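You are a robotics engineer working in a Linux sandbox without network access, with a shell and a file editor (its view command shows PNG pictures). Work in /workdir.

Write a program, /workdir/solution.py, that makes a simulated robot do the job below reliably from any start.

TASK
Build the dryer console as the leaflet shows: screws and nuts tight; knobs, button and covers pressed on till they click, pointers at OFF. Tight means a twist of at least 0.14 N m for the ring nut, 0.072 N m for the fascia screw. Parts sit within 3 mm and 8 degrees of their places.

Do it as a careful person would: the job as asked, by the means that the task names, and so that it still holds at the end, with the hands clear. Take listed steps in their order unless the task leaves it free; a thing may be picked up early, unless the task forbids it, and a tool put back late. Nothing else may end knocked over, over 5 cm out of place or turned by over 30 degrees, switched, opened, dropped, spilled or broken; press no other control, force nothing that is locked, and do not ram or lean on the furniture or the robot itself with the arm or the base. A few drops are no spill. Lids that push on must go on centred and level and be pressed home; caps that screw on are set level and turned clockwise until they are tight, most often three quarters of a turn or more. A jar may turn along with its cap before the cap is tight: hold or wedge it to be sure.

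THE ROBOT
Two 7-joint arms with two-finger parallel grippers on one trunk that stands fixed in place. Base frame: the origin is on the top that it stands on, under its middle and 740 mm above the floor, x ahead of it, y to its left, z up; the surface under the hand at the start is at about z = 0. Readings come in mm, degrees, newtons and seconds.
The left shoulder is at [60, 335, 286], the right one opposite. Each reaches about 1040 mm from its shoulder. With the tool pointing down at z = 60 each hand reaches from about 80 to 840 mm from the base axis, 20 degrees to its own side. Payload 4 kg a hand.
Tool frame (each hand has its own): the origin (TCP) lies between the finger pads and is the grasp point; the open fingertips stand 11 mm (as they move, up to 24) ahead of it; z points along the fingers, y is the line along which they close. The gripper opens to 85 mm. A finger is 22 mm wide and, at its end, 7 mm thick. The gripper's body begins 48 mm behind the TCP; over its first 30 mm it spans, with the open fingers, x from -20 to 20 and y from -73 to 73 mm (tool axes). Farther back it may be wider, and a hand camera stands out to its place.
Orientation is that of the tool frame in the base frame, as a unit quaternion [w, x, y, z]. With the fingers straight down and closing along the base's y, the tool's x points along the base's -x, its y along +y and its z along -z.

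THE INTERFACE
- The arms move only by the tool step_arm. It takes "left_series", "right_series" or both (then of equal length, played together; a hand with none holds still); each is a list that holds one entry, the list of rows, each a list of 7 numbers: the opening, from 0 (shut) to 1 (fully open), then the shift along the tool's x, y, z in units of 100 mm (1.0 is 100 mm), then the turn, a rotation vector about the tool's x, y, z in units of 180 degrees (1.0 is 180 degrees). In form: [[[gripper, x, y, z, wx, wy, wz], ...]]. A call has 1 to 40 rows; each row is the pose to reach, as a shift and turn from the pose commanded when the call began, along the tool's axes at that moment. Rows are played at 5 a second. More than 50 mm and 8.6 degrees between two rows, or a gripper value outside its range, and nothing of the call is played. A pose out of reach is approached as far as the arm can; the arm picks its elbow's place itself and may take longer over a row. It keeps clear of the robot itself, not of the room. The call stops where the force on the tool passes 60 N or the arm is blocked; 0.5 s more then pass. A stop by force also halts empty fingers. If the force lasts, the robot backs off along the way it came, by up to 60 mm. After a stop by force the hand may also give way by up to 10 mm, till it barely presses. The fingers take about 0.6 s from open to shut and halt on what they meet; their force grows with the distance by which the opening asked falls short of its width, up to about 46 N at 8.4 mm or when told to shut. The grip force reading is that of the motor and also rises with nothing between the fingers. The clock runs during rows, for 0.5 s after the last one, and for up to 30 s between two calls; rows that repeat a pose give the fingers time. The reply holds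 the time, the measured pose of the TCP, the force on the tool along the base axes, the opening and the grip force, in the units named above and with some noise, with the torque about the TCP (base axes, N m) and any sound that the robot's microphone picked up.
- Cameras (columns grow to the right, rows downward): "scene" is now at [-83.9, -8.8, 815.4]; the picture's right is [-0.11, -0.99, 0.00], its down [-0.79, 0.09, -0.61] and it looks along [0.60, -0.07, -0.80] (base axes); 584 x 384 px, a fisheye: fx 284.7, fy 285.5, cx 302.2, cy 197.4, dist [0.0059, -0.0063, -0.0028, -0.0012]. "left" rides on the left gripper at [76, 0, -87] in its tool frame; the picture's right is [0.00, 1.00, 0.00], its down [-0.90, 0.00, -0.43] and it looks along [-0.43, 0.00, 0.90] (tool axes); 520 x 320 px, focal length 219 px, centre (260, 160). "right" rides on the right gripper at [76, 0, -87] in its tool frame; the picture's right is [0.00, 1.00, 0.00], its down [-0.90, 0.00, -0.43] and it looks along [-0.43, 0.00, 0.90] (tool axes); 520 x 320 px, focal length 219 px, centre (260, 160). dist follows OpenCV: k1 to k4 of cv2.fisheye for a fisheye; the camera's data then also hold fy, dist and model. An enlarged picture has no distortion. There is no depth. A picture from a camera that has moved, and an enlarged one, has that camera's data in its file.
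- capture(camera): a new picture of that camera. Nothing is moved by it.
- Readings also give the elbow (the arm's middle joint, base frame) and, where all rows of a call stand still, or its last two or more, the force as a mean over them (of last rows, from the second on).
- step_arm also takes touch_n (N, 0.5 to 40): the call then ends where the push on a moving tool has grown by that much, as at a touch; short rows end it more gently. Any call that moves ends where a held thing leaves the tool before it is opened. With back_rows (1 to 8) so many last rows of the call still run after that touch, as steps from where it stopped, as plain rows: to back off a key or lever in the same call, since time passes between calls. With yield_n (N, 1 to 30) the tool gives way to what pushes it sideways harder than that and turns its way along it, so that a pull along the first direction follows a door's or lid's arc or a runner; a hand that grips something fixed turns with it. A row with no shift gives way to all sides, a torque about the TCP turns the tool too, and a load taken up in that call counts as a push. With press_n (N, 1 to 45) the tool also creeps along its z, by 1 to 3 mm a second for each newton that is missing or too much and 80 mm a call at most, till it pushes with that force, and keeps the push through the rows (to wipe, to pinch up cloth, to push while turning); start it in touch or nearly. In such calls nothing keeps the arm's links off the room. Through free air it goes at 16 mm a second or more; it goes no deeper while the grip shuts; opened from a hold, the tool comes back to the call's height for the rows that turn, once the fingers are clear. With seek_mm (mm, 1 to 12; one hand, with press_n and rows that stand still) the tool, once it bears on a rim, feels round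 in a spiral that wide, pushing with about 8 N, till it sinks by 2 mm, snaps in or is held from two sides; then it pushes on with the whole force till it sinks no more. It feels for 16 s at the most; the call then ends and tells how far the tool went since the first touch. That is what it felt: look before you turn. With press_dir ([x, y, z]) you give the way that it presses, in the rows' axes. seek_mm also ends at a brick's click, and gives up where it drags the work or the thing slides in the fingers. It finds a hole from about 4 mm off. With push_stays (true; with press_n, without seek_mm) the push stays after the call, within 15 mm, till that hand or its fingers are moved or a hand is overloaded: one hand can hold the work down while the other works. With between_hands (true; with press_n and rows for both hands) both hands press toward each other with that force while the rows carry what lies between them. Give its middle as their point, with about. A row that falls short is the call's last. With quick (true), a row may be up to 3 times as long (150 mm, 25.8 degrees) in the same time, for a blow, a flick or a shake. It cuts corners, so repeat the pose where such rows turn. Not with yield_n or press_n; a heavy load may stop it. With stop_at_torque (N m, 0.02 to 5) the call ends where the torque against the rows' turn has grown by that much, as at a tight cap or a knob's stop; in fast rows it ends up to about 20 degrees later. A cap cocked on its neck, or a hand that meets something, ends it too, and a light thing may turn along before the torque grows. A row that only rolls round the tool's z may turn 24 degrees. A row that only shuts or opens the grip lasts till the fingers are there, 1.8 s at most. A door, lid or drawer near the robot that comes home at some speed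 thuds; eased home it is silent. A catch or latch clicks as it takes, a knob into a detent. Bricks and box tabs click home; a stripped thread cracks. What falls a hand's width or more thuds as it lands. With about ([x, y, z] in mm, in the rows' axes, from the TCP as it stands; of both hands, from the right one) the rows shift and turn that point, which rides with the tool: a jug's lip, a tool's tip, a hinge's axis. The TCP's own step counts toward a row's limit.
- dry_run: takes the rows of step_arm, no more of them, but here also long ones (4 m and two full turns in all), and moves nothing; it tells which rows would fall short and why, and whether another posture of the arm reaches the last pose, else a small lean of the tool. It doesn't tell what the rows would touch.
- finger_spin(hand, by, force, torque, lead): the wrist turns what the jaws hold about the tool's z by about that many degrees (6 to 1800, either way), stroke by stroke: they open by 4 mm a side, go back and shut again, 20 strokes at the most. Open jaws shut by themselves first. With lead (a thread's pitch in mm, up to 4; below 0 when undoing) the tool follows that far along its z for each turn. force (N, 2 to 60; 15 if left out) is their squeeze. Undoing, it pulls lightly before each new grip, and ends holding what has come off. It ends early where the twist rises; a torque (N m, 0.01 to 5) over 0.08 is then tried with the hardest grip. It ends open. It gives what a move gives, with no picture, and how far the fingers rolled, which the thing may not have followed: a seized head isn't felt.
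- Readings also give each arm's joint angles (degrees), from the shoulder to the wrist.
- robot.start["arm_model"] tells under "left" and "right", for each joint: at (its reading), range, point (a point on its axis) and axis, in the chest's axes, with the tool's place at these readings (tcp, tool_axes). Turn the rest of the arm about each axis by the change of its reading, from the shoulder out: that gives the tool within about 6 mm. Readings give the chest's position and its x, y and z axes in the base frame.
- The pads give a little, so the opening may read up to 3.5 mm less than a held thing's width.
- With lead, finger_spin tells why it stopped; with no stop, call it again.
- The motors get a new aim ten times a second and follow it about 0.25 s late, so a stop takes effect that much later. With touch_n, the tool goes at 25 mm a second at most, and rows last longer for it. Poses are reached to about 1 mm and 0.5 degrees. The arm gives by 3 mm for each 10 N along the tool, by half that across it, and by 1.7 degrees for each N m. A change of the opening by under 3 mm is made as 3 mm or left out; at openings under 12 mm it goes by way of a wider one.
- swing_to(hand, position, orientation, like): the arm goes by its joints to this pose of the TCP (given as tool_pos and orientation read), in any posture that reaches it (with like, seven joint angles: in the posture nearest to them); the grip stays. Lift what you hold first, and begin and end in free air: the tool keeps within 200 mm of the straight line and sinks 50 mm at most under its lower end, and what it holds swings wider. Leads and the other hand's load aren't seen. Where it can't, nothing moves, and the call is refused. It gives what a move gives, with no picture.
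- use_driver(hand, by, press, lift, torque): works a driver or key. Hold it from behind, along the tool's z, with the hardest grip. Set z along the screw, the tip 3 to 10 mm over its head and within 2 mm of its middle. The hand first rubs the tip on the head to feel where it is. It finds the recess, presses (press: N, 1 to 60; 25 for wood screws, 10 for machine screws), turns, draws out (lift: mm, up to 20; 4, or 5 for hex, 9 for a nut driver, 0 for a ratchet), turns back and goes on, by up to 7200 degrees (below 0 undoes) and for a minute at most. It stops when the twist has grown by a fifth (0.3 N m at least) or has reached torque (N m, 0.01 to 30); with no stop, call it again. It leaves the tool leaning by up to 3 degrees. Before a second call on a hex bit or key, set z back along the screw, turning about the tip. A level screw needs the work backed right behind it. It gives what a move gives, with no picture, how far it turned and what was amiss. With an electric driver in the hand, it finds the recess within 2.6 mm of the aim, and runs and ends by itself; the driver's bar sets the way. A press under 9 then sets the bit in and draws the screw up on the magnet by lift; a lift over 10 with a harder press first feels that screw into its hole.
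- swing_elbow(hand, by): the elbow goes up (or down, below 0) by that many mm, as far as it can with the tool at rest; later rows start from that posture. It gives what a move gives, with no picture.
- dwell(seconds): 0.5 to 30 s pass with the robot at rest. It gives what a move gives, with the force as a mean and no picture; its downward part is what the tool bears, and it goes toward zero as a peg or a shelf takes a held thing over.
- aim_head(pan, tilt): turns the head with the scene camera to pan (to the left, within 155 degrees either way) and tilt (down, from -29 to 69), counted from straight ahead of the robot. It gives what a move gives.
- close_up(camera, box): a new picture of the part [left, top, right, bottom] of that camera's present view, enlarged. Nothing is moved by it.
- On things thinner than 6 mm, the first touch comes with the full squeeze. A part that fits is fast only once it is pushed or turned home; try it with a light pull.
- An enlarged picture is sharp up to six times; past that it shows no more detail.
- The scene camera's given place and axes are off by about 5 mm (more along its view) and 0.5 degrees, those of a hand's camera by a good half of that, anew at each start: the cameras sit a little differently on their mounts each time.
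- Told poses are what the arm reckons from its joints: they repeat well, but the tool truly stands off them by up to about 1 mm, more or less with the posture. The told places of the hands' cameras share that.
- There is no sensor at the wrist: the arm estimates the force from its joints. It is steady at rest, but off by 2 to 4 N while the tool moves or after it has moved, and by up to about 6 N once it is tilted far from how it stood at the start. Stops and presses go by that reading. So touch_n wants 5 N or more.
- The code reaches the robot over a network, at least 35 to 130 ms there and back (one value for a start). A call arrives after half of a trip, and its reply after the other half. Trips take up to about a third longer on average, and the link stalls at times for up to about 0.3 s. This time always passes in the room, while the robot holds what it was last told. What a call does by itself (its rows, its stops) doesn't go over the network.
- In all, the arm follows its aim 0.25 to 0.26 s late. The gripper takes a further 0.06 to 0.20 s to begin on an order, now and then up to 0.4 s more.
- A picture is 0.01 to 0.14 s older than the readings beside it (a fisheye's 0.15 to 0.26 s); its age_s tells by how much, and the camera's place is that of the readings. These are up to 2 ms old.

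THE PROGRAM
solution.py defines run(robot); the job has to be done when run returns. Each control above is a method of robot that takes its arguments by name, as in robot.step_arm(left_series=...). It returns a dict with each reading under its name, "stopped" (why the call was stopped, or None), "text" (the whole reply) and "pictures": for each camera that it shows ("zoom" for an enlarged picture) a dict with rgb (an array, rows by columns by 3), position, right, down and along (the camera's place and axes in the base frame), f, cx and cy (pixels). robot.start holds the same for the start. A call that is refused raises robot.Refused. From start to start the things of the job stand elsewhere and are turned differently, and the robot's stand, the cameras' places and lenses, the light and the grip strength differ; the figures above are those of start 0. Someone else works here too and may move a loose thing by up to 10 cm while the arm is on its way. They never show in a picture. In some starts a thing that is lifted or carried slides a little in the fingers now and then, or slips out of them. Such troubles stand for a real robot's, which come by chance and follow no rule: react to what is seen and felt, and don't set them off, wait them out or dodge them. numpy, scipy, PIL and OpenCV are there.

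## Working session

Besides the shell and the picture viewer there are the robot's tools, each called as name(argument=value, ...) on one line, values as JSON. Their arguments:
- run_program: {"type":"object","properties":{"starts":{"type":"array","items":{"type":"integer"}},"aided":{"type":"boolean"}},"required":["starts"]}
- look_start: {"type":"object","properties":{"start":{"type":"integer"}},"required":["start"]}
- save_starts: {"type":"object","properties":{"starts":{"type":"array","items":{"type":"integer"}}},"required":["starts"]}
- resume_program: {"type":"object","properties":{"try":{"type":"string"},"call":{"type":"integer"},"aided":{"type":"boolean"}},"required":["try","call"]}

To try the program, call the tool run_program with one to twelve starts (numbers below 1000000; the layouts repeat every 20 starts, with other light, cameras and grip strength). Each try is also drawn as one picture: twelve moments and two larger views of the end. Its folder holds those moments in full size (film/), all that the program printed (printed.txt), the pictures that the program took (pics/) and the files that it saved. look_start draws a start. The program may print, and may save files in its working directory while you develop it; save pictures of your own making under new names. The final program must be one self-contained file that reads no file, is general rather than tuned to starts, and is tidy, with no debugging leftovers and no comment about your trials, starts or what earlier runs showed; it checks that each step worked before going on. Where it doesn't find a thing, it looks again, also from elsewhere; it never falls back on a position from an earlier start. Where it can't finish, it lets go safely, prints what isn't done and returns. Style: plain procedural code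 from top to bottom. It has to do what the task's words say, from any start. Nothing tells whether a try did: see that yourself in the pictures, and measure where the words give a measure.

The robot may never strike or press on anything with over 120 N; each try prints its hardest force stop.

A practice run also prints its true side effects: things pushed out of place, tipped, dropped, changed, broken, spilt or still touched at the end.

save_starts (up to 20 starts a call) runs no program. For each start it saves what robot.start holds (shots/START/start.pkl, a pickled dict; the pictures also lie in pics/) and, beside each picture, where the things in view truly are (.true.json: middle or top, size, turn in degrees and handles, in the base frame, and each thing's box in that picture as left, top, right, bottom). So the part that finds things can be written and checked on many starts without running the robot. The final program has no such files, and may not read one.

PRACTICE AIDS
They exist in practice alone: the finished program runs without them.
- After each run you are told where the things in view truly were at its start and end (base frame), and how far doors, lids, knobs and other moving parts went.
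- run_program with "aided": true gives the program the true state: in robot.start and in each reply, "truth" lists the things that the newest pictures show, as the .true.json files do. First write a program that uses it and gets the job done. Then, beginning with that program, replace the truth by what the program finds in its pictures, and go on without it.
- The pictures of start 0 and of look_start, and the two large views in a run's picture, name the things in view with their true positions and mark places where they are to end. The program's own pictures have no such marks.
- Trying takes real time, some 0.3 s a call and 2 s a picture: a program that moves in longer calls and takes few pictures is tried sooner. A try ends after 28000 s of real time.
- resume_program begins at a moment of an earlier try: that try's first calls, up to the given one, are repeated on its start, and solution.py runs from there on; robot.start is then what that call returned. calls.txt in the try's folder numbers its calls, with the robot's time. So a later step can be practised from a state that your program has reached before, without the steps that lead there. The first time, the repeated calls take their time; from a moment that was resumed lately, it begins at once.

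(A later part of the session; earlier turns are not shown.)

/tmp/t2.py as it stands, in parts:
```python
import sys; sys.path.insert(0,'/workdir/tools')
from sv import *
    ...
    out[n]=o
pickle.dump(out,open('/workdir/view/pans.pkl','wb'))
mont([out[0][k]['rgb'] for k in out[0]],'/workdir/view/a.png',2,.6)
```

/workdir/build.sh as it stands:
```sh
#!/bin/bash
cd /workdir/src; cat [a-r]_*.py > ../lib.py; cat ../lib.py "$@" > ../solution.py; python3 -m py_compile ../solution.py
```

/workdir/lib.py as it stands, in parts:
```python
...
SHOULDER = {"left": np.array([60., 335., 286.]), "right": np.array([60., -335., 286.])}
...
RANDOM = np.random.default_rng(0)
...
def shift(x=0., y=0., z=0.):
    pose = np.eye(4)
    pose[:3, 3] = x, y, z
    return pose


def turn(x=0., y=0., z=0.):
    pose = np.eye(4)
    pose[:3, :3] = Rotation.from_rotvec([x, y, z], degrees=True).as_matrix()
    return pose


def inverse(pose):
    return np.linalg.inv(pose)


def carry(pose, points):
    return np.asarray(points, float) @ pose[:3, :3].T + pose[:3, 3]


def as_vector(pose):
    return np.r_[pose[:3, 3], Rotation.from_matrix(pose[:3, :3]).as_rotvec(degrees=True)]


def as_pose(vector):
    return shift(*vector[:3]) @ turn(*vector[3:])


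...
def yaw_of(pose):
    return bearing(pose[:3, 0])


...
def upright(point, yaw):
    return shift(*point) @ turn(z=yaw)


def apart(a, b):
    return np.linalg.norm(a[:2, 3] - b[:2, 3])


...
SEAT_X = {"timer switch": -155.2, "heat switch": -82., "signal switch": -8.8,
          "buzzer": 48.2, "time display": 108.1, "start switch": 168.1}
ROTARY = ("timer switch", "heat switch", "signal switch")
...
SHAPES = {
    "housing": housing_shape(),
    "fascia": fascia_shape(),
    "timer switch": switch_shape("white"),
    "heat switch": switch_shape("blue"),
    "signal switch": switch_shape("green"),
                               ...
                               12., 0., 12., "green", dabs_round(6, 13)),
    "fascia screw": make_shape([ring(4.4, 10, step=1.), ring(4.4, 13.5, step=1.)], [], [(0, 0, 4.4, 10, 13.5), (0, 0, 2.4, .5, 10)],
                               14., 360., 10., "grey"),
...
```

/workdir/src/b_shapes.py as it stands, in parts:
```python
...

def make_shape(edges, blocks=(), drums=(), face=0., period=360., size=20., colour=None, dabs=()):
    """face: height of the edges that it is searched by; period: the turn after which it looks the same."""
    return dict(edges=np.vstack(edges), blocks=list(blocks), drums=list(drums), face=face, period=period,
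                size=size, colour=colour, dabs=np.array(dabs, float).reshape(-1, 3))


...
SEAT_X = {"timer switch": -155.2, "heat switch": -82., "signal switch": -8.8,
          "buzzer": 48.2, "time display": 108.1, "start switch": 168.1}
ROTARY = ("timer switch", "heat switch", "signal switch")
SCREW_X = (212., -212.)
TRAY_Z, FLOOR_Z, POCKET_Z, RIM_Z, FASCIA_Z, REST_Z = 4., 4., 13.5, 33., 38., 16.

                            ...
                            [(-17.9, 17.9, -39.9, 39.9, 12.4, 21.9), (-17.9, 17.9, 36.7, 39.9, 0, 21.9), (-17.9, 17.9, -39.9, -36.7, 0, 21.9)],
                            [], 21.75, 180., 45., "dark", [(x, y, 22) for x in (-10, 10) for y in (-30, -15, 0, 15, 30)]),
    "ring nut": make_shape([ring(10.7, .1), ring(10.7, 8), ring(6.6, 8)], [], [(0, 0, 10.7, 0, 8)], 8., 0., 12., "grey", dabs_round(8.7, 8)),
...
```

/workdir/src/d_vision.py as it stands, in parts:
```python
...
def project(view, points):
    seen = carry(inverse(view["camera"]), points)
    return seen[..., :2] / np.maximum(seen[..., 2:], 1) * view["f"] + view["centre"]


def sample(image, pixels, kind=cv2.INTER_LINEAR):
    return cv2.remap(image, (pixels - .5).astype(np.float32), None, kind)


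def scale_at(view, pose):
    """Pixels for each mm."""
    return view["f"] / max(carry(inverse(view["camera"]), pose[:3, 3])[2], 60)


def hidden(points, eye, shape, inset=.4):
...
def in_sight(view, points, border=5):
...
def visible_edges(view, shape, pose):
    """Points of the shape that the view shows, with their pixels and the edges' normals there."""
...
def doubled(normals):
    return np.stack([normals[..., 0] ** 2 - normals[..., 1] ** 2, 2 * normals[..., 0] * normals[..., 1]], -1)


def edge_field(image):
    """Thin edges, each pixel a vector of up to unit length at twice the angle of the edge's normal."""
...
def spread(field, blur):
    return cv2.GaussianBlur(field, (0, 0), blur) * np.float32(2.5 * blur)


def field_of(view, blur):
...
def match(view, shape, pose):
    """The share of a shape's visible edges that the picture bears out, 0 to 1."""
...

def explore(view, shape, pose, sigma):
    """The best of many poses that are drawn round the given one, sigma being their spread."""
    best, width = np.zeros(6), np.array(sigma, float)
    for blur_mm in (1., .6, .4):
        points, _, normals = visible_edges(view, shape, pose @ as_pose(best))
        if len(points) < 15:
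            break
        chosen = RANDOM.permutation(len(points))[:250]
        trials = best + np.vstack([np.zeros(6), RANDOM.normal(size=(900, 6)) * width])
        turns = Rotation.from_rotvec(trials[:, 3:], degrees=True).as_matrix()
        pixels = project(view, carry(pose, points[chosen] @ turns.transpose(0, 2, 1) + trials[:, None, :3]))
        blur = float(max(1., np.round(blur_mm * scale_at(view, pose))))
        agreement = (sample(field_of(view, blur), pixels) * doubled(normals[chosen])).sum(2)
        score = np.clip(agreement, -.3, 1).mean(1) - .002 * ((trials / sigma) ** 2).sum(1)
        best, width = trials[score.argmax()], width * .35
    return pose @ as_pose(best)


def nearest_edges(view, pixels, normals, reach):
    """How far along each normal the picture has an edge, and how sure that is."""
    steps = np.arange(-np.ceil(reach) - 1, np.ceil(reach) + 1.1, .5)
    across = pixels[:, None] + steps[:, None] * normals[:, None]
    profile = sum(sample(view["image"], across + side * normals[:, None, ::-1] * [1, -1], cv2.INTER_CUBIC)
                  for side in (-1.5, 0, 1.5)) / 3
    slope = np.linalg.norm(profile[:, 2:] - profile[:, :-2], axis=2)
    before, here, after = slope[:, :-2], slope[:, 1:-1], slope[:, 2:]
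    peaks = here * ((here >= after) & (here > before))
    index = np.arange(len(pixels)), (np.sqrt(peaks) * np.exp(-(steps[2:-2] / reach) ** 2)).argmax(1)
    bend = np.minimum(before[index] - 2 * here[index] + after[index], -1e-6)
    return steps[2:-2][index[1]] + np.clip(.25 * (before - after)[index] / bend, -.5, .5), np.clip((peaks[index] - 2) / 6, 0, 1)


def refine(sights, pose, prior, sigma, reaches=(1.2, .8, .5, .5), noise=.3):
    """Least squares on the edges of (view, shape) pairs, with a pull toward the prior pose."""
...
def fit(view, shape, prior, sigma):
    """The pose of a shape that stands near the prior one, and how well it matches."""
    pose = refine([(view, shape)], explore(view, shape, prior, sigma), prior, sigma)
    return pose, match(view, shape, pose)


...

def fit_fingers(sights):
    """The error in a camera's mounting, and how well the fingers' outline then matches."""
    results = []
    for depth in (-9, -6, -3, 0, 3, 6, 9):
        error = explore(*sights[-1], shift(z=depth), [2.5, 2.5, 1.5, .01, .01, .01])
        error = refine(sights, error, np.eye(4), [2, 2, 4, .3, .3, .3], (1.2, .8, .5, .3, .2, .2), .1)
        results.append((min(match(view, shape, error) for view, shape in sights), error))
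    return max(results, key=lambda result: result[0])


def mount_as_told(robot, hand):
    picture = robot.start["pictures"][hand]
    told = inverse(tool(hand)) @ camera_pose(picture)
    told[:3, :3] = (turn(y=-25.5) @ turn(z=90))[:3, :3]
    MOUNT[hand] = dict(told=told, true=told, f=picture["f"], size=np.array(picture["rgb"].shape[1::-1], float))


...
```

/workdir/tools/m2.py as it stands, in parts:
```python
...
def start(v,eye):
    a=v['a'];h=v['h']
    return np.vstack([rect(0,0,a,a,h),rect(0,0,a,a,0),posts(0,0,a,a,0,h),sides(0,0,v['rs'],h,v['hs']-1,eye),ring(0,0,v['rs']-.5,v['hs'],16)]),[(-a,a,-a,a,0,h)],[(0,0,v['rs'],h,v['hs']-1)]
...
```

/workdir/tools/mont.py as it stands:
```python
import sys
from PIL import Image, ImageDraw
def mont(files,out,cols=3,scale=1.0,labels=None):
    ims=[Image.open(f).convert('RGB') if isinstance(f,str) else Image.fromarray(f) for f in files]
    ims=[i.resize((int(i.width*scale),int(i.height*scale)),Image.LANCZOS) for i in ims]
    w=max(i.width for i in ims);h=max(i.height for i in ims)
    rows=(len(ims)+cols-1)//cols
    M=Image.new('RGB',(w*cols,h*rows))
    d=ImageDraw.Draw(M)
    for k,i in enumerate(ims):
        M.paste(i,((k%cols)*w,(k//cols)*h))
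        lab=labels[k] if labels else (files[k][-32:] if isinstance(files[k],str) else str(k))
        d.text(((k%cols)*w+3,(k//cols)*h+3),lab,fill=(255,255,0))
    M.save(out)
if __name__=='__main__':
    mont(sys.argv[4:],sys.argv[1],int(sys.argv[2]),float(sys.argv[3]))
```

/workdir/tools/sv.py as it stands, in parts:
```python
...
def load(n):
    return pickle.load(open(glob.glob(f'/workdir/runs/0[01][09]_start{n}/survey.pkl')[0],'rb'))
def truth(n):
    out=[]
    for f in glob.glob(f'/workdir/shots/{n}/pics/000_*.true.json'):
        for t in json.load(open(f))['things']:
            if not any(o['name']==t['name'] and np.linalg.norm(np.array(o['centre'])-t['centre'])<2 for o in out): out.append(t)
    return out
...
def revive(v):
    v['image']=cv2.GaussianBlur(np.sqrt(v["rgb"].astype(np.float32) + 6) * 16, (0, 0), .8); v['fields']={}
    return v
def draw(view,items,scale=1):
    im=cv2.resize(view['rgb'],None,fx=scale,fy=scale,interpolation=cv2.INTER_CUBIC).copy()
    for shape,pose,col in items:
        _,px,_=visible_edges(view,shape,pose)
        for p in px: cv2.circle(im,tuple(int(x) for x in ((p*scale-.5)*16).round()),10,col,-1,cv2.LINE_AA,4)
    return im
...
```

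View /workdir/view/a.png

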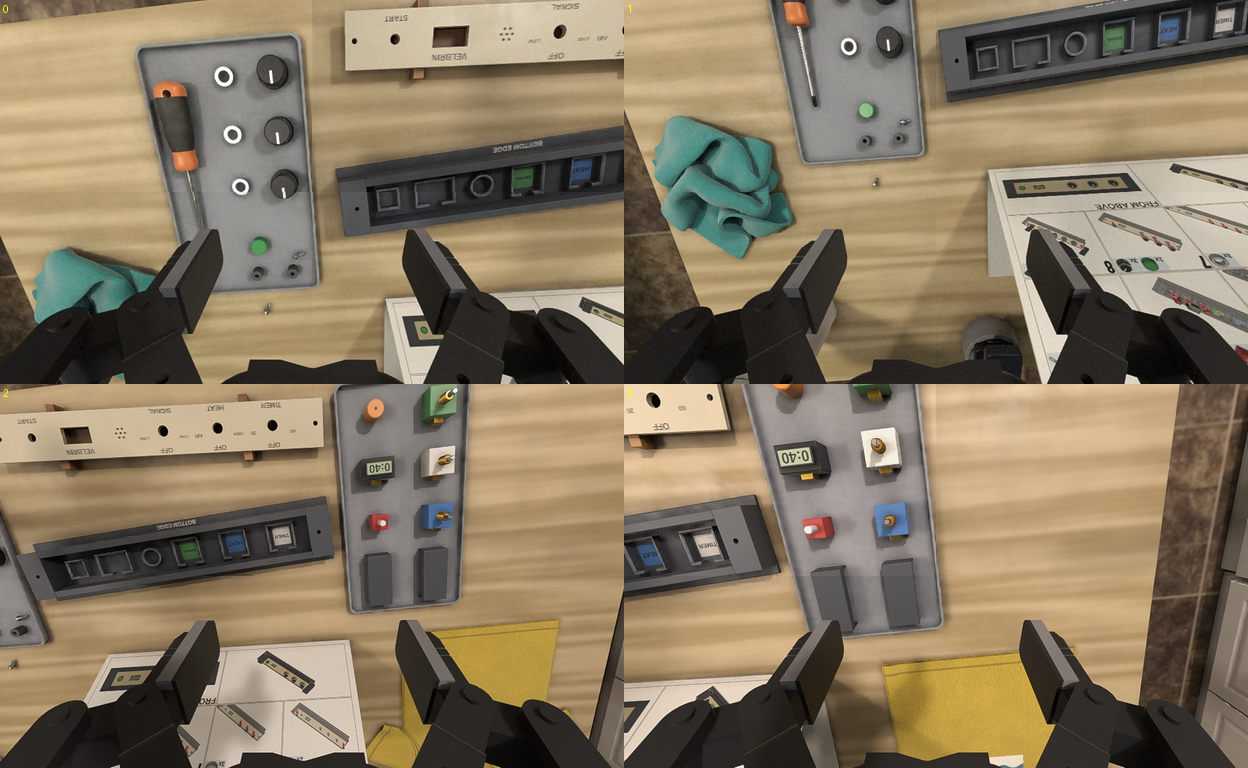

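```bash
cd /workdir && python3 - <<'EOF'
s=open('src/d_vision.py').read()
old=s[s.index('def explore('):s.index('def nearest_edges(')]
new='''def explore(sights, pose, sigma, count=900, blurs=(1., .6, .4)):
    """The best of many poses that are drawn round the given one, sigma being their spread."""
    best, width = np.zeros(6), np.array(sigma, float)
    for blur_mm in blurs:
        trials = best + np.vstack([np.zeros(6), RANDOM.normal(size=(count, 6)) * width])
        turns = Rotation.from_rotvec(trials[:, 3:], degrees=True).as_matrix()
        score = -.002 * ((trials / sigma) ** 2).sum(1)
        for view, shape in sights:
            points, _, normals = visible_edges(view, shape, pose @ as_pose(best))
            if len(points) < 15:
                continue
            chosen = RANDOM.permutation(len(points))[:250]
            pixels = project(view, carry(pose, points[chosen] @ turns.transpose(0, 2, 1) + trials[:, None, :3]))
            blur = float(max(1., np.round(blur_mm * scale_at(view, pose @ shift(*points.mean(0))))))
            agreement = (sample(field_of(view, blur), pixels) * doubled(normals[chosen])).sum(2)
            score += np.clip(agreement, -.3, 1).mean(1) / len(sights)
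        best, width, count = trials[score.argmax()], width * .35, 900
    return pose @ as_pose(best)


'''
s=s.replace(old,new)
s=s.replace("explore(view, shape, prior, sigma), prior","explore([(view, shape)], prior, sigma), prior")
old=s[s.index('def fit_fingers('):s.index('def mount_as_told(')]
new='''def fit_fingers(sights):
    """The error in a camera's mounting, and how well the fingers' outline then matches."""
    results = []
    for depth in (-7, 0, 7):
        error = explore(sights, shift(z=depth), [2.5, 2.5, 3.5, .01, .01, .01], 6000, (.5, .3, .2))
        error = refine(sights, error, np.eye(4), [2, 2, 4, .3, .3, .3], (.6, .5, .3, .2, .2), .1)
        results.append((min(match(view, shape, error) for view, shape in sights), error))
    return max(results, key=lambda result: result[0])


'''
s=s.replace(old,new)
open('src/d_vision.py','w').write(s)
EOF
./build.sh z_dev.py; time python3 /tmp/t2.py
cat > /tmp/t3.py <<'EOF'
import sys; sys.path.insert(0,'/workdir/tools')
from sv import *
np.set_printoptions(precision=2,suppress=True,linewidth=170)
P=pickle.load(open('/workdir/view/pans.pkl','rb'))
res={}
for n in range(20):
    for t in truth(n):
        name=t['name'].replace('console ','')
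        if name not in SHAPES or name in('fascia screw',) or 'tray' in name: continue
        sh=SHAPES[name]
        pose=upright([*t['centre'][:2],t['foot_top_z'][0]],t['yaw'])
        if 'switch' in name and name!='start switch' or name=='time display': pose=pose@shift(y=-3)
        for k,v in P[n].items():
            if 'image' not in v: revive(v)
            if in_sight(v,carry(pose,sh['dabs'])).mean()<.9: continue
            p,m=fit(v,sh,pose,[2,2,1,.3,.3,1])
            col=np.median(sample(v['rgb'],project(v,carry(p,sh['dabs']))[None])[0],axis=0)
            ref=np.median(v['rgb'][:380].reshape(-1,3),axis=0)
            res.setdefault(name,[]).append((n,k,m,as_vector(inverse(pose)@p),col,ref))
    for v in P[n].values(): v.pop('image',None); v.pop('fields',None)
for name,r in res.items():
    m=np.array([x[2] for x in r]); d=np.array([x[3] for x in r]); c=np.array([x[4] for x in r]).astype(float); ref=np.array([x[5] for x in r])
    L=c.mean(1)/ref.mean(1)
    print(name,len(r),'match',np.percentile(m,[0,10,50]),'d',d.mean(0)[:3],d.std(0)[:3],'L',np.percentile(L,[0,50,100]),'r/g',np.percentile(c[:,0]/c[:,1],[0,50,100]),'b/g',np.percentile(c[:,2]/c[:,1],[0,50,100]))
EOF
time python3 /tmp/t3.py
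```

```text
4 right 0.75 [ 2.31  1.19 -1.42 -0.11  0.14  0.33]
12 right 0.77 [ 0.6  -1.62  3.    0.41  0.04  0.23]
15 right 0.73 [-1.3  -1.11  6.11 -0.34 -0.    0.1 ]
17 right 0.75 [-1.15  1.72 -2.53  0.35  0.28  0.04]
19 left 0.87 [ 0.03  0.36 -3.9  -0.03 -0.17 -0.04]
19 right 0.81 [ 0.3  -0.11 -0.42 -0.33  0.03  0.29]
housing 21 match [0.62 0.73 0.77] d [ 0.02  0.52 -0.46] [0.76 0.94 0.39] L [0.53 0.59 0.68] r/g [0.94 1.03 1.1 ] b/g [0.91 0.97 1.08]
timer switch 40 match [0.56 0.58 0.64] d [0.11 0.06 0.75] [0.82 1.15 0.95] L [1.32 1.44 1.67] r/g [0.98 1.06 1.14] b/g [0.86 0.9  0.99]
heat switch 40 match [0.52 0.55 0.6 ] d [-0.18  0.12 -0.17] [0.61 1.31 0.88] L [0.67 0.76 0.92] r/g [0.63 0.73 0.81] b/g [1.26 1.35 1.52]
signal switch 28 match [0.6  0.61 0.66] d [-0.71 -0.3  -1.7 ] [0.87 1.22 1.03] L [0.78 0.89 0.98] r/g [0.68 0.77 0.87] b/g [0.59 0.66 0.73]
buzzer 30 match [0.7  0.71 0.74] d [-0.91 -0.68 -2.36] [1.35 1.32 1.1 ] L [0.98 1.15 1.25] r/g [1.29 1.5  1.64] b/g [0.48 0.6  0.69]
time display 40 match [0.67 0.68 0.74] d [0.07 0.22 1.33] [0.91 1.19 0.94] L [0.32 0.41 0.6 ] r/g [0.96 1.08 1.16] b/g [0.87 0.94 1.07]
start switch 40 match [0.64 0.66 0.7 ] d [-0.08  0.04 -0.22] [0.88 1.18 0.73] L [0.64 0.7  0.86] r/g [2.13 2.54 2.92] b/g [0.79 0.86 0.95]
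fascia 20 match [0.51 0.72 0.8 ] d [0.04 0.63 0.45] [0.69 0.87 0.78] L [1.1  1.36 1.47] r/g [1.03 1.11 1.18] b/g [0.78 0.83 0.9 ]
ring nut 84 match [0.65 0.71 0.79] d [ 0.11  0.43 -1.67] [0.84 0.67 0.81] L [0.9  1.43 1.98] r/g [0.98 1.04 1.13] b/g [0.86 0.94 1.  ]
control knob 90 match [0.57 0.61 0.69] d [-0.09  0.65 -0.21] [1.68 1.02 1.87] L [0.26 0.48 0.75] r/g [1.   1.07 1.18] b/g [0.85 0.93 1.02]
start button 41 match [0.61 0.64 0.69] d [ 0.21  0.21 -0.86] [0.97 1.02 0.79] L [0.6  0.79 1.33] r/g [0.52 0.58 0.9 ] b/g [0.51 0.56 0.77]
end cover 21 match [0.61 0.68 0.72] d [-0.65  0.53 -1.2 ] [1.04 1.39 0.71] L [0.52 0.55 0.6 ] r/g [0.99 1.03 1.07] b/g [0.94 0.99 1.1 ]
real	0m22.140s
user	0m21.516s
sys	0m1.718s

real	0m23.576s
user	0m23.557s
sys	0m0.975s
```

```bash
cd /workdir && cat > src/e_search.py <<'EOF'


# ---------------------------------------------------------------- finding things

# Bounds on red over green, blue over green, and brightness over that of the whole picture.
COLOURS = {"white": (.9, 1.22, .78, 1.08, 1.05, 9), "blue": (0, .97, 1.12, 9, 0, 9), "green": (0, .95, 0, .86, 0, 9),
           "orange": (1.2, 1.9, 0, .78, .7, 9), "red": (1.7, 99, .5, 1.3, 0, 9), "dark": (.85, 1.28, .76, 1.2, 0, .85),
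           "grey": (.88, 1.22, .78, 1.12, .65, 9), "cream": (.97, 1.26, .7, .97, .9, 9)}


def coloured(rgb, colour, light=None):
    r, g, b = np.moveaxis(rgb.astype(np.float32) + 1, -1, 0)
    low, high = COLOURS[colour][0::2], COLOURS[colour][1::2]
    values = [r / g, b / g] + ([(r + g + b) / 3 / light] if light else [])
    return np.all([(value > lo) & (value < hi) for value, lo, hi in zip(values, low, high)], axis=0)


def light_of(view):
    return float(np.median(view["rgb"][:int(.6 * len(view["rgb"]))], axis=(0, 1)).mean())


def colour_share(view, shape, pose, light=None):
    dabs = carry(pose, shape["dabs"])
    dabs = dabs[in_sight(view, dabs)]
    return float(coloured(sample(view["rgb"], project(view, dabs)[None]), shape["colour"], light).mean()) if len(dabs) else 0.


def on_plane(view, pixels, z):
    rays = np.c_[(np.array(pixels, float) - view["centre"]) / view["f"], np.ones(len(pixels))] @ view["camera"][:3, :3].T
    eye = view["camera"][:3, 3]
    return eye + rays * ((z - eye[2]) / np.minimum(rays[:, 2], -.2))[:, None]


def from_above(view, z, cell):
    """What the view shows of the level z, as a map: its points, colours and edges."""
    if (z, cell) not in view["fields"]:
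        h, w = view["rgb"].shape[:2]
        corners = on_plane(view, [(0, 0), (w, 0), (0, h), (w, h)], z)[:, :2]
        low, high = np.maximum(corners.min(0), WORK_AREA[0]), np.minimum(corners.max(0), WORK_AREA[1])
        x, y = np.meshgrid(*(np.arange(a, max(b, a + 9 * cell), cell) for a, b in zip(low, high)))
        points = np.dstack([x, y, np.full_like(x, z)])
        coarse = points[::4, ::4]
        seen = in_sight(view, coarse.reshape(-1, 3), 2).reshape(coarse.shape[:2]).astype(np.uint8)
        seen = cv2.erode(cv2.resize(seen, x.shape[::-1], interpolation=cv2.INTER_NEAREST), np.ones((3, 3)))
        pixels, density = project(view, points), cell * scale_at(view, shift(*points.mean((0, 1))))
        image = cv2.GaussianBlur(view["image"], (0, 0), .35 * density) if density > 1.5 else view["image"]
        field = spread(edge_field(sample(image, pixels)) * seen[..., None], 1.1)
        view["fields"][z, cell] = points, sample(view["rgb"], pixels) * seen[..., None], field
    return view["fields"][z, cell]


def stamp(points, values, cell, radius):
    """Points with their values, laid into a square kernel."""
    kernel = np.zeros((2 * radius + 1, 2 * radius + 1), np.float32)
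    column, row = (np.round(points[:, :2] / cell).astype(int) + radius).T
    np.add.at(kernel, (row, column), values / len(points))
    return kernel


def candidates(view, shape, foot, count):
    """The level poses at which a shape's edges and colour best fit the view."""
    cell = 2.5 if shape["size"] > 100 else 1.
    points, rgb, field = from_above(view, foot + shape["face"], cell)
    edges = shape["edges"][(abs(shape["edges"][:, 2] - shape["face"]) < 3) & (abs(shape["edges"][:, 5]) < .5)]
    radius = int(shape["size"] / cell) + 3
    paint = coloured(rgb, shape["colour"], light_of(view)).astype(np.float32) * rgb.any(2) if shape["colour"] else None
    best, best_yaw = np.full(points.shape[:2], -1., np.float32), np.zeros(points.shape[:2])
    for yaw in np.arange(0, max(shape["period"], 1), np.degrees(1.6 * cell / shape["size"])) if shape["period"] else [0.]:
        places, normals = carry(turn(z=yaw), edges[:, :3]), -doubled(carry(turn(z=yaw), edges[:, 3:]))
        score = sum(cv2.filter2D(field[..., i], -1, stamp(places, normals[:, i], cell, radius), borderType=cv2.BORDER_CONSTANT)
                    for i in (0, 1))
        if paint is not None:
            dabs = stamp(carry(turn(z=yaw), shape["dabs"]), np.ones(len(shape["dabs"])), cell, radius)
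            score *= .2 + .8 * cv2.filter2D(paint, -1, dabs, borderType=cv2.BORDER_CONSTANT)
        best_yaw[score > best] = yaw
        best = np.maximum(best, score)
    poses = []
    while len(poses) < count and best.max() > .12:
        row, column = np.unravel_index(best.argmax(), best.shape)
        poses.append(upright([*points[row, column, :2], foot], best_yaw[row, column]))
        cv2.circle(best, (int(column), int(row)), int(min(shape["size"] / 2, 12) / cell), -1., -1)
    return poses


def search(view, name, foot, count=5):
    """All things of a name that the view shows, as (match, pose) and the best first."""
    shape, found = SHAPES[name], []
    for guess in candidates(view, shape, foot, count):
        turns = np.arange(0, 360, shape["period"]) if name in KEYED else [0]
        fits = [fit(view, shape, guess @ turn(z=yaw), shape["play"]) for yaw in turns]
        pose, quality = max(fits, key=lambda result: result[1] + .3 * tab_share(view, name, result[0]))
        if quality > .45 and (not shape["colour"] or colour_share(view, shape, pose, light_of(view)) > .5):
            found.append((quality, pose))
    found.sort(key=lambda result: -result[0])
    return [(quality, pose) for i, (quality, pose) in enumerate(found)
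            if all(apart(pose, other) > min(shape["size"], 30) for _, other in found[:i])]


def tab_share(view, name, pose):
    """How much of a switch's brass key tab shows where the pose puts it."""
    if name not in TAB_Y:
        return 0.
    dabs = np.array([(x, TAB_Y[name] + y, 16.3) for x in (-4, 0, 4) for y in (0, 1.5)])
    shown = ~hidden(dabs, carry(inverse(pose), view["camera"][:3, 3]), SHAPES[name])
    r, g, b = sample(view["rgb"], project(view, carry(pose, dabs))[None])[0].T + 1.
    return float(np.where(shown, (b < .55 * g) & (r > g) & (r < 1.8 * g), .3).mean())
EOF
python3 - <<'EOF'
s=open('/workdir/src/b_shapes.py').read()
s=s.replace('''def make_shape(edges, blocks=(), drums=(), face=0., period=360., size=20., colour=None, dabs=()):
    """face: height of the edges that it is searched by; period: the turn after which it looks the same."""
    return dict(edges=np.vstack(edges), blocks=list(blocks), drums=list(drums), face=face, period=period,
                size=size, colour=colour, dabs=np.array(dabs, float).reshape(-1, 3))
''','''def make_shape(edges, blocks=(), drums=(), face=0., period=360., size=20., colour=None, dabs=(), tilt=.3):
    """face: height of the edges that it is searched by; period: the turn after which they look the same;
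    dabs: points that have its colour; tilt: how far it may lean where it lies."""
    play = [1.5, 1.5, 1. + tilt / 2, tilt, tilt, min(60 / size, 3.) if period else .01]
    return dict(edges=np.vstack(edges), blocks=list(blocks), drums=list(drums), face=face, period=period,
                size=size, colour=colour, dabs=np.array(dabs, float).reshape(-1, 3), play=play)
''')
s=s.replace('''SCREW_X = (212., -212.)
''','''TAB_Y = dict.fromkeys(ROTARY, 20.5) | {"time display": 17.5}
KEYED = (*TAB_Y, "housing", "fascia")
SCREW_X = (212., -212.)
WORK_AREA = np.array([(150., -850.), (850., 480.)])
''')
s=s.replace('''[(x, y, 22) for x in (-10, 10) for y in (-30, -15, 0, 15, 30)]),''','''[(x, y, 22) for x in (-10, 10) for y in (-30, -15, 0, 15, 30)], 4.),''')
open('/workdir/src/b_shapes.py','w').write(s)
EOF
./build.sh z_dev.py
cat > /tmp/t4.py <<'EOF'
import sys,time; sys.path.insert(0,'/workdir/tools')
from sv import *
np.set_printoptions(precision=2,suppress=True,linewidth=170)
P=pickle.load(open('/workdir/view/pans.pkl','rb'))
FOOT={'housing':0,'fascia':16,'knob tray':0,'switch tray':0}
for n in map(int,sys.argv[1:]):
    ims=[];line=f'{n}: '
    for k,names in (('right_pan',['housing','fascia']),('right_pan2',['switch tray',*SEAT_X,'end cover']),('left_pan',['knob tray','ring nut','control knob','start button'])):
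        v=revive(P[n][k]); items=[]
        for name in names:
            t=time.time()
            r=search(v,name,FOOT.get(name,4.),2 if name in ('housing','fascia','knob tray','switch tray') else 6 if name in('ring nut','control knob') else 4)
            line+=f"{name[:6]} "+','.join(f'{q:.2f}'+(f'/{yaw_of(p):.0f}' if name in KEYED else '') for q,p in r)+f'({time.time()-t:.1f}) '
            items+=[(SHAPES[name],p,(255,0,0) if i==0 else (255,0,255)) for i,(q,p) in enumerate(r)]
        ims.append(draw(v,items)); v.pop('image'); v.pop('fields')
    print(line,flush=True)
    mont(ims,f'/workdir/view/d{n}.png',2,.9)
EOF
python3 /tmp/t4.py 0 1 6 8
```

```text
0: housin 0.77/99(3.2) fascia 0.82/93(2.9) switch 0.88,0.70(1.3) timer  0.65/96(1.6) heat s 0.67/96(1.5) signal (1.5) buzzer (0.2) time d 0.79/96(2.4) start  0.68(0.8) end co 0.82,0.73,0.48(4.5) knob t 0.58(1.4) ring n 0.80,0.76,0.76(0.3) contro 0.74,0.72,0.70(0.4) start  0.71(0.3) 
1: housin 0.75/89(3.3) fascia 0.74/80(2.8) switch 0.73(1.3) timer  0.65/90(1.6) heat s 0.63/90(1.5) signal 0.68/90(1.5) buzzer 0.76(0.2) time d 0.68/90(2.4) start  0.71(0.8) end co 0.69,0.63(4.5) knob t 0.73(1.4) ring n 0.79,0.76,0.76(0.3) contro 0.80,0.77,0.57(0.4) start  0.68(0.3) 
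6: housin 0.79/92,0.49/-88(3.0) fascia 0.79/97(2.8) switch 0.79(1.3) timer  0.65/91(1.6) heat s 0.60/90(1.5) signal 0.65/91(1.5) buzzer 0.71(0.2) time d 0.76/91(2.4) start  0.72(0.8) end co 0.77,0.69,0.54,0.46(4.5) knob t 0.62(1.4) ring n 0.88,0.85,0.84(0.3) contro 0.63,0.60,0.58(0.4) start  0.70(0.3) 
8: housin 0.77/91(3.2) fascia 0.82/92(2.9) switch 0.70(1.2) timer  0.74/93(1.6) heat s 0.62/93(1.5) signal 0.68/93(1.5) buzzer 0.79(0.2) time d 0.75/93(2.4) start  0.70(0.8) end co 0.73,0.63(4.6) knob t 0.58(1.4) ring n 0.78,0.76,0.75(0.3) contro 0.79,0.75,0.71(0.4) start  0.64(0.3) 
```

```bash
cd /workdir && (python3 /tmp/t4.py 2 3 4 5 7 9 10 11 > /tmp/o1 & python3 /tmp/t4.py 12 13 14 15 16 17 18 19 > /tmp/o2; wait); cat /tmp/o1 /tmp/o2 | sed 's/([0-9.]*)//g'
```

```text
2: housin 0.75/83 fascia 0.76/88 switch 0.79 timer  0.67/89 heat s 0.59/88 signal 0.68/88 buzzer 0.70 time d 0.68/89 start  0.73 end co 0.73,0.66,0.54,0.52 knob t 0.64 ring n 0.79,0.75,0.66 contro 0.68,0.67,0.61 start  0.72 
3: housin 0.75/88,0.48/-92 fascia 0.78/80 switch 0.77 timer  0.61/90 heat s 0.59/179 signal 0.68/89 buzzer 0.71 time d 0.70/90 start  0.68 end co 0.68,0.59,0.52,0.51 knob t 0.68 ring n 0.82,0.80,0.78 contro 0.60,0.59 start  0.76 
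4: housin 0.76/81 fascia 0.74/98 switch 0.71 timer  0.60/91 heat s 0.60/90 signal 0.65/90 buzzer 0.75 time d 0.68/91,0.55/0 start  0.74 end co 0.73,0.69,0.53,0.53 knob t 0.69 ring n 0.86,0.84,0.83 contro 0.73,0.65,0.64 start  0.72 
5: housin 0.78/86 fascia 0.80/81 switch 0.74 timer  0.68/89 heat s 0.61/89 signal 0.68/88 buzzer 0.77 time d 0.73/88 start  0.72 end co 0.68,0.59,0.52 knob t 0.77 ring n 0.89,0.83,0.49 contro 0.67,0.65 start  0.73 
7: housin 0.74/87 fascia 0.79/96 switch 0.69 timer  0.68/93 heat s 0.65/93 signal 0.65/94 buzzer 0.75 time d 0.73/93,0.47/2 start  0.67 end co 0.63,0.58 knob t 0.63 ring n 0.77,0.72,0.70 contro 0.76,0.75,0.75 start  0.45 
9: housin 0.75/93 fascia 0.78/96 switch 0.61 timer  0.65/92 heat s 0.62/91 signal 0.64/92 buzzer 0.75 time d 0.68/92 start  0.72 end co 0.69,0.55,0.51 knob t 0.59 ring n 0.88,0.86,0.84 contro 0.70,0.69,0.62 start  0.66 
10: housin 0.77/97 fascia 0.83/86,0.49/86 switch 0.83 timer  0.69/95 heat s 0.68/95,0.48/7 signal  buzzer  time d 0.81/96 start  0.70 end co 0.78,0.65 knob t 0.59 ring n 0.86,0.78,0.75 contro 0.75,0.73,0.72 start  0.74 
11: housin 0.79/97 fascia 0.84/85 switch 0.69 timer  0.75/92 heat s 0.68/92 signal 0.71/92 buzzer 0.85 time d 0.78/92,0.46/99 start  0.74 end co 0.74,0.73,0.49 knob t 0.64 ring n 0.86,0.81,0.79 contro 0.77,0.73,0.71 start  0.68 
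12: housin 0.79/100 fascia 0.82/98 switch 0.73 timer  0.70/96 heat s 0.70/96 signal  buzzer  time d 0.78/97 start  0.65 end co 0.77,0.68,0.64 knob t 0.71 ring n 0.89,0.84,0.82 contro 0.71,0.68,0.65 start  0.70 
13: housin 0.73/88 fascia 0.72/86 switch 0.72 timer  0.64/92 heat s 0.58/92 signal  buzzer  time d 0.68/92,0.47/89 start  0.67 end co 0.74,0.73,0.48 knob t 0.72 ring n 0.89,0.84,0.82,0.48 contro 0.69,0.66,0.62 start  0.72 
14: housin 0.78/96 fascia 0.84/102 switch 0.80 timer  0.66/95 heat s 0.69/95 signal  buzzer  time d 0.74/95,0.54/96,0.46/-83 start  0.67 end co 0.80,0.78 knob t 0.54 ring n 0.85,0.80,0.75 contro 0.64,0.62,0.58 start  0.69 
15: housin 0.72/87 fascia 0.72/90 switch 0.71 timer  0.61/92 heat s 0.55/91 signal 0.69/92,0.46/-4 buzzer 0.76 time d 0.71/91 start  0.65 end co 0.74,0.63 knob t 0.61 ring n 0.85,0.83,0.82 contro 0.70,0.66,0.66 start  0.72 
16: housin  fascia 0.51/81 switch 0.85 timer  0.72/87 heat s 0.64/88 signal 0.71/87 buzzer 0.78 time d 0.79/87 start  0.77 end co 0.75,0.75,0.53 knob t  ring n 0.82,0.80,0.73 contro 0.76,0.69 start  0.47 
17: housin 0.79/91,0.50/-89 fascia 0.84/86 switch 0.79 timer  0.70/90 heat s 0.68/90 signal 0.73/90 buzzer 0.83 time d 0.75/90 start  0.72 end co 0.70,0.68 knob t 0.72 ring n 0.80,0.80,0.76 contro 0.78,0.73,0.65 start  0.68 
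18: housin 0.79/87 fascia 0.81/97 switch 0.86 timer  0.70/89 heat s 0.59/89 signal 0.69/90 buzzer 0.74 time d 0.76/89 start  0.71 end co 0.73,0.72 knob t 0.64 ring n 0.83,0.83,0.80 contro 0.76,0.72,0.70 start  0.71 
19: housin 0.77/98,0.46/98 fascia 0.85/96,0.54/96 switch 0.88,0.70 timer  0.69/93 heat s 0.66/93 signal  buzzer  time d 0.86/93 start  0.70 end co 0.79,0.75 knob t 0.61 ring n 0.74,0.74,0.70 contro 0.79,0.73,0.73 start  0.65 
```

View /workdir/view/d6.png

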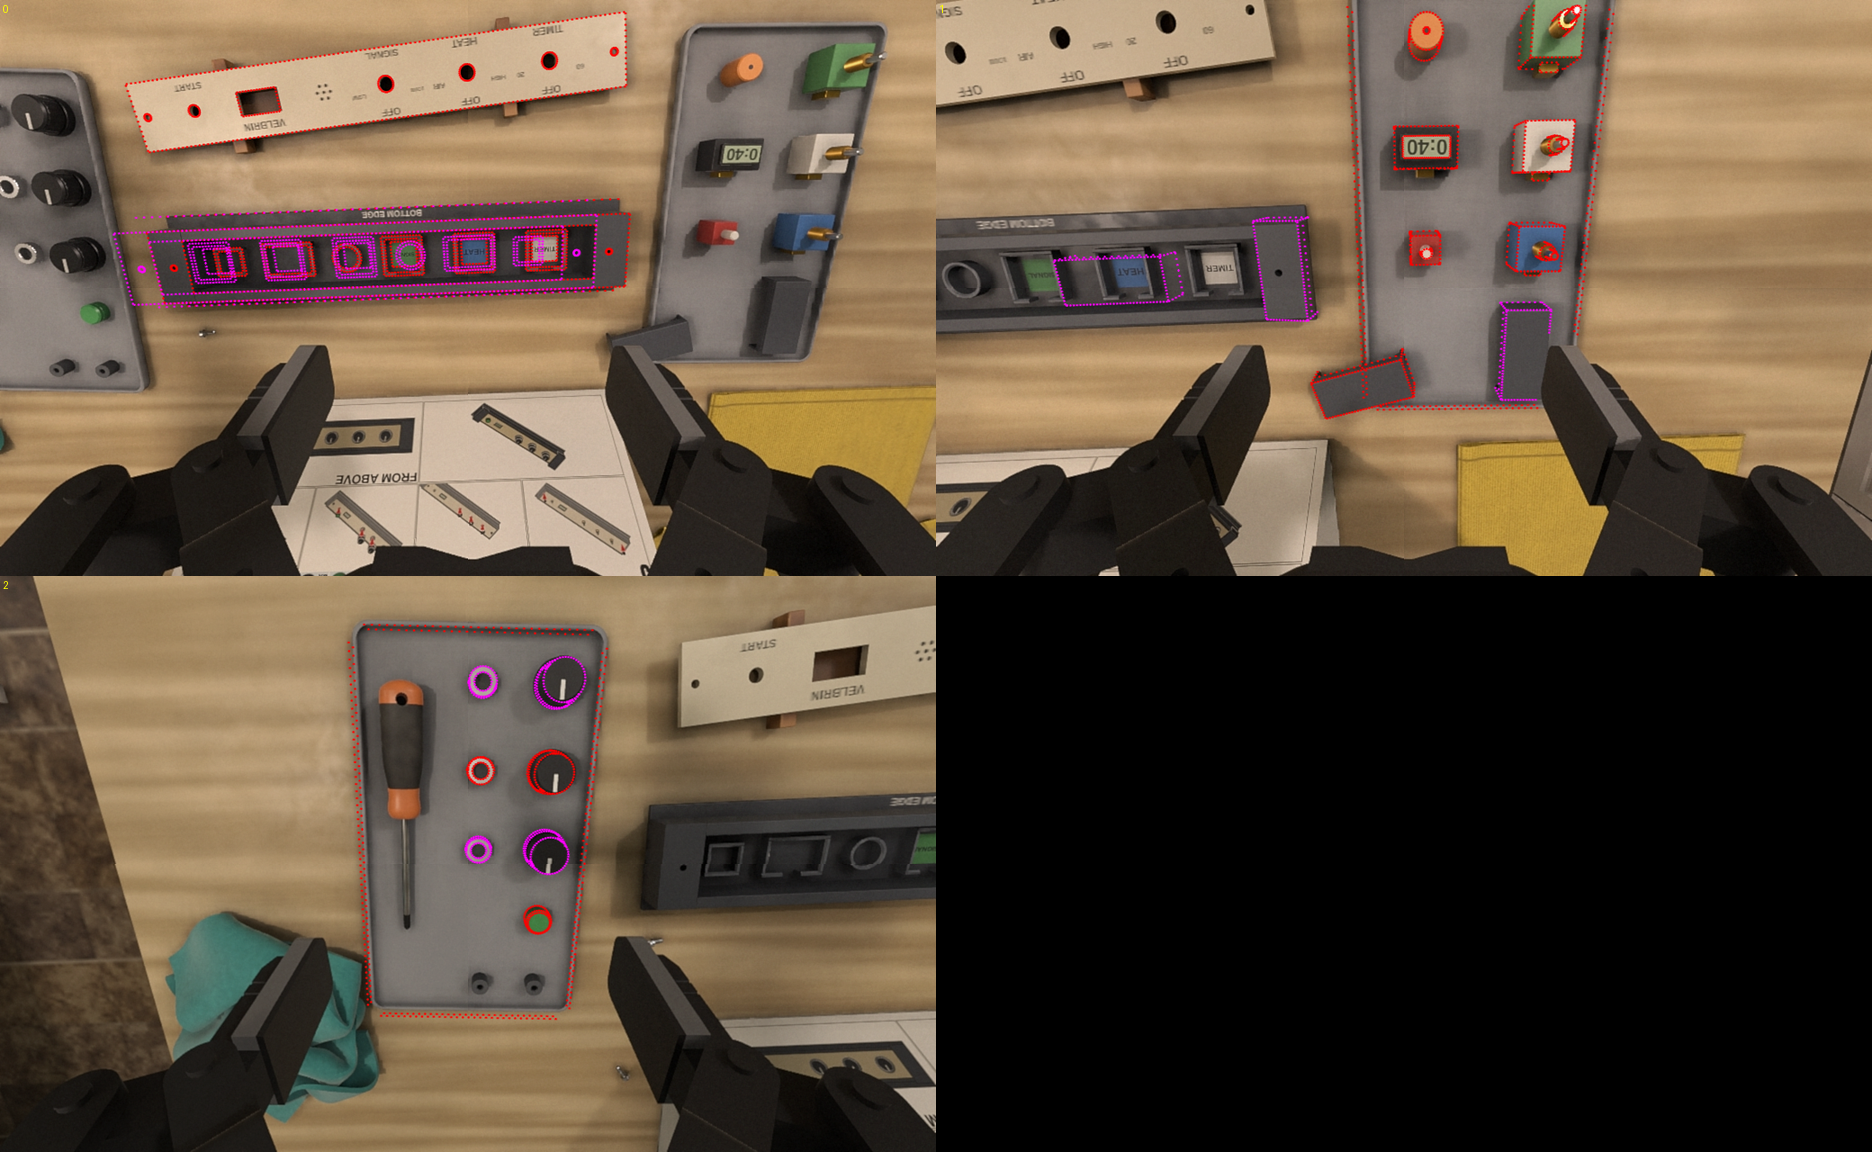

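```bash
cd /workdir && cat > /tmp/t5.py <<'EOF'
import sys; sys.path.insert(0,'/workdir/tools')
from sv import *
for n in range(20):
    T=truth(n)
    h=[t for t in T if t['name']=='console housing'][0]; H=upright([*h['centre'][:2],0],h['yaw'])
    def d(hand,p): return int(728-np.linalg.norm(np.r_[p[:2],430]-SHOULDER[hand]))
    seats=[carry(H,[x,0,0]) for x in (-212,-155,-82,-9,168,212)]
    kn=sorted([t['centre'] for t in T if t['name']=='control knob']); nu=sorted([t['centre'] for t in T if t['name']=='ring nut'])
    f=[t for t in T if t['name']=='console fascia'][0]
    print(n,h['centre'][:2],'L seats',[d('left',s) for s in seats],'R',d('right',seats[-1]),'| R knobs',[d('right',k) for k in kn],'nuts',[d('right',k) for k in nu],'L',d('left',kn[-1]),'fasc',d('right',f['centre']),d('left',f['centre']))
EOF
python3 /tmp/t5.py
```

```text
0 [508.0, -134.0] L seats [-116, -66, -3, 56, 189, 217] R 126 | R knobs [45, -1, -53] nuts [5, -39, -88] L 117 fasc 64 -52
1 [502.0, -161.0] L seats [-117, -70, -12, 41, 156, 180] R 121 | R knobs [10, -37, -87] nuts [-29, -122] L 64 fasc 106 -51
2 [460.0, -232.0] L seats [-146, -100, -42, 12, 129, 154] R 179 | R knobs [97, 45, -8] nuts [61, 12, -39] L 58 fasc 158 -68
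3 [455.0, -302.0] L seats [-216, -166, -103, -42, 94, 125] R 235 | R knobs [112, 55, -3] nuts [85, 30, -27] L 7 fasc 179 -117
4 [470.0, -258.0] L seats [-168, -122, -66, -13, 98, 121] R 178 | R knobs [104, 54, 1] nuts [67, 20, -30] L 33 fasc 94 -132
5 [530.0, -212.0] L seats [-166, -121, -65, -13, 95, 117] R 118 | R knobs [48, -3, -56] nuts [11, -37, -88] L 23 fasc 111 -111
6 [503.0, -254.0] L seats [-202, -152, -90, -30, 104, 134] R 183 | R knobs [114, 65, 14] nuts [74, 28, -19] L 75 fasc 104 -120
7 [466.0, -126.0] L seats [-65, -19, 37, 90, 200, 221] R 118 | R knobs [19, -22, -68] nuts [-24, -64, -107] L 114 fasc 118 -4
8 [498.0, -133.0] L seats [-95, -48, 9, 64, 180, 203] R 110 | R knobs [32, -14, -63] nuts [-8, -52, -99] L 133 fasc 93 -33
9 [464.0, -285.0] L seats [-212, -161, -96, -33, 110, 143] R 234 | R knobs [120, 68, 13] nuts [86, 36, -16] L 50 fasc 131 -95
10 [468.0, -112.0] L seats [-72, -22, 39, 98, 228, 256] R 132 | R knobs [20, -25, -76] nuts [-19, -64, -111] L 114 fasc 64 -29
11 [469.0, -152.0] L seats [-106, -55, 7, 68, 204, 233] R 160 | R knobs [53, 7, -41] nuts [10, -32, -78] L 95 fasc 122 -15
12 [536.0, -218.0] L seats [-201, -150, -86, -23, 119, 151] R 162 | R knobs [83, 27, -29] nuts [52, 0, -56] L 62 fasc 85 -96
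13 [530.0, -250.0] L seats [-204, -157, -98, -42, 79, 105] R 147 | R knobs [101, 48, -6] nuts [67, 17, -35] L 33 fasc 99 -123
14 [505.0, -261.0] L seats [-215, -164, -99, -37, 105, 138] R 198 | R knobs [158, 102, 44] nuts [128, 74, 19] L 119 fasc 113 -122
15 [474.0, -169.0] L seats [-105, -59, -1, 53, 168, 192] R 141 | R knobs [50, 5, -42] nuts [8, -34, -80] L 71 fasc 141 -43
16 [449.0, -144.0] L seats [-72, -25, 32, 87, 202, 225] R 142 | R knobs [-75] nuts [] L 107 fasc 105 -34
17 [471.0, -171.0] L seats [-113, -64, -4, 53, 178, 205] R 155 | R knobs [29, -14, -59] nuts [-15, -54, -99] L 61 fasc 69 -84
18 [500.0, -158.0] L seats [-109, -63, -7, 45, 155, 177] R 115 | R knobs [48, 1, -48] nuts [7, -36, -84] L 84 fasc 92 -42
19 [473.0, -119.0] L seats [-82, -32, 29, 90, 222, 251] R 137 | R knobs [12, -33, -82] nuts [-29, -73, -119] L 119 fasc 95 20
```

```bash
cd /workdir && python3 -c "
import pickle
s=pickle.load(open('shots/0/start.pkl','rb'))
for h in ('left',):
    m=s['arm_model'][h]
    print(type(m), m.keys() if isinstance(m,dict) else len(m))
    print(m)
print([k for k in s])
"; ls runs; ls runs/005_start0/ | head -40
```

```text
<class 'dict'> dict_keys(['at', 'range', 'point', 'axis', 'slides', 'tcp', 'tool_axes'])
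{'at': [4.47, 23.47, -34.23, 90.84, 13.79, 69.92, 138.77], 'range': [[-175.0, 175.0], [-126.0, 126.0], [-175.0, 175.0], [2.0, 145.0], [-175.0, 175.0], [-117.0, 117.0], [-175.0, 175.0]], 'point': [[60.0, 330.0, -128.3], [60.4, 335.4, 0.0], [144.5, 335.2, 193.0], [224.3, 323.7, 387.4], [367.8, 189.6, 317.4], [442.5, 123.8, 281.1], [442.5, 123.6, 113.6]], 'axis': [[0.0, 0.0, -1.0], [0.0779, 0.997, 0.0], [0.3971, -0.031, 0.9173], [0.5788, 0.7841, -0.224], [0.7064, -0.6193, -0.3428], [0.6592, 0.7519, -0.0001], [0.0004, -0.0005, -1.0]], 'slides': [False, False, False, False, False, False, False], 'tcp': [442.6, 123.5, -28.4], 'tool_axes': [[-1.0, 0.0002, -0.0004], [0.0002, 1.0, -0.0005], [0.0004, -0.0005, -1.0]]}
['stopped', 'text', 'time', 'left_tool_pos', 'left_orientation', 'left_force', 'left_wrist_torque', 'left_grip_width', 'left_finger_force', 'left_joint angles', 'left_elbow', 'right_tool_pos', 'right_orientation', 'right_force', 'right_wrist_torque', 'right_grip_width', 'right_finger_force', 'right_joint angles', 'right_elbow', 'chest position', 'chest axes', 'head pan, tilt', 'pictures', 'arm_model']
002_start0
003_start0
004_start0
005_start0
006_start0
008_start0
008_start17
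008_start9
009_start0
009_start1
009_start2
009_start3
009_start4
009_start5
009_start6
009_start7
009_start8
009_start9
010_start10
010_start11
010_start12
010_start13
010_start14
010_start15
010_start16
010_start17
010_start18
010_start19
calls.txt
cv0.pkl
cv0.png
cv0_0.pkl
cv0_0.png
cw0.pkl
cw0.png
cw0_0.pkl
cw0_0.png
cw0_1.pkl
cw0_1.png
film
film.png
hA0.pkl
hA0.png
hA0_0.pkl
hA0_0.png
hA0_1.pkl
hA0_1.png
hA1.pkl
hA1.png
hA1_0.pkl
hA1_0.png
hA1_1.pkl
hA1_1.png
hA2.pkl
hA2.png
hA2_0.pkl
hA2_0.png
hA2_1.pkl
hA2_1.png
hB0.pkl
hB0.png
hB0_0.pkl
hB0_0.png
hB0_1.pkl
hB0_1.png
hB1.pkl
hB1.png
hB1_0.pkl
```

```bash
cd /workdir && cat tools/m.sh; tools/m.sh 005_start0 4 .9 kn0_0 kn1_0 kn2_0 kn0_1 kn1_1 kn0_2 kn1_2 kn0_3 kn1_3 kn2_3 sc0_0 cw0_0 2>&1 | tail -3
```

```text
#!/bin/bash
# m.sh rundir cols scale names...
d=$(ls -d /workdir/runs/$1*); c=$2; s=$3; shift 3
f=""; for n in "$@"; do f="$f $d/$n.png"; done
python3 /workdir/tools/mont.py /workdir/view/a.png $c $s $f
```

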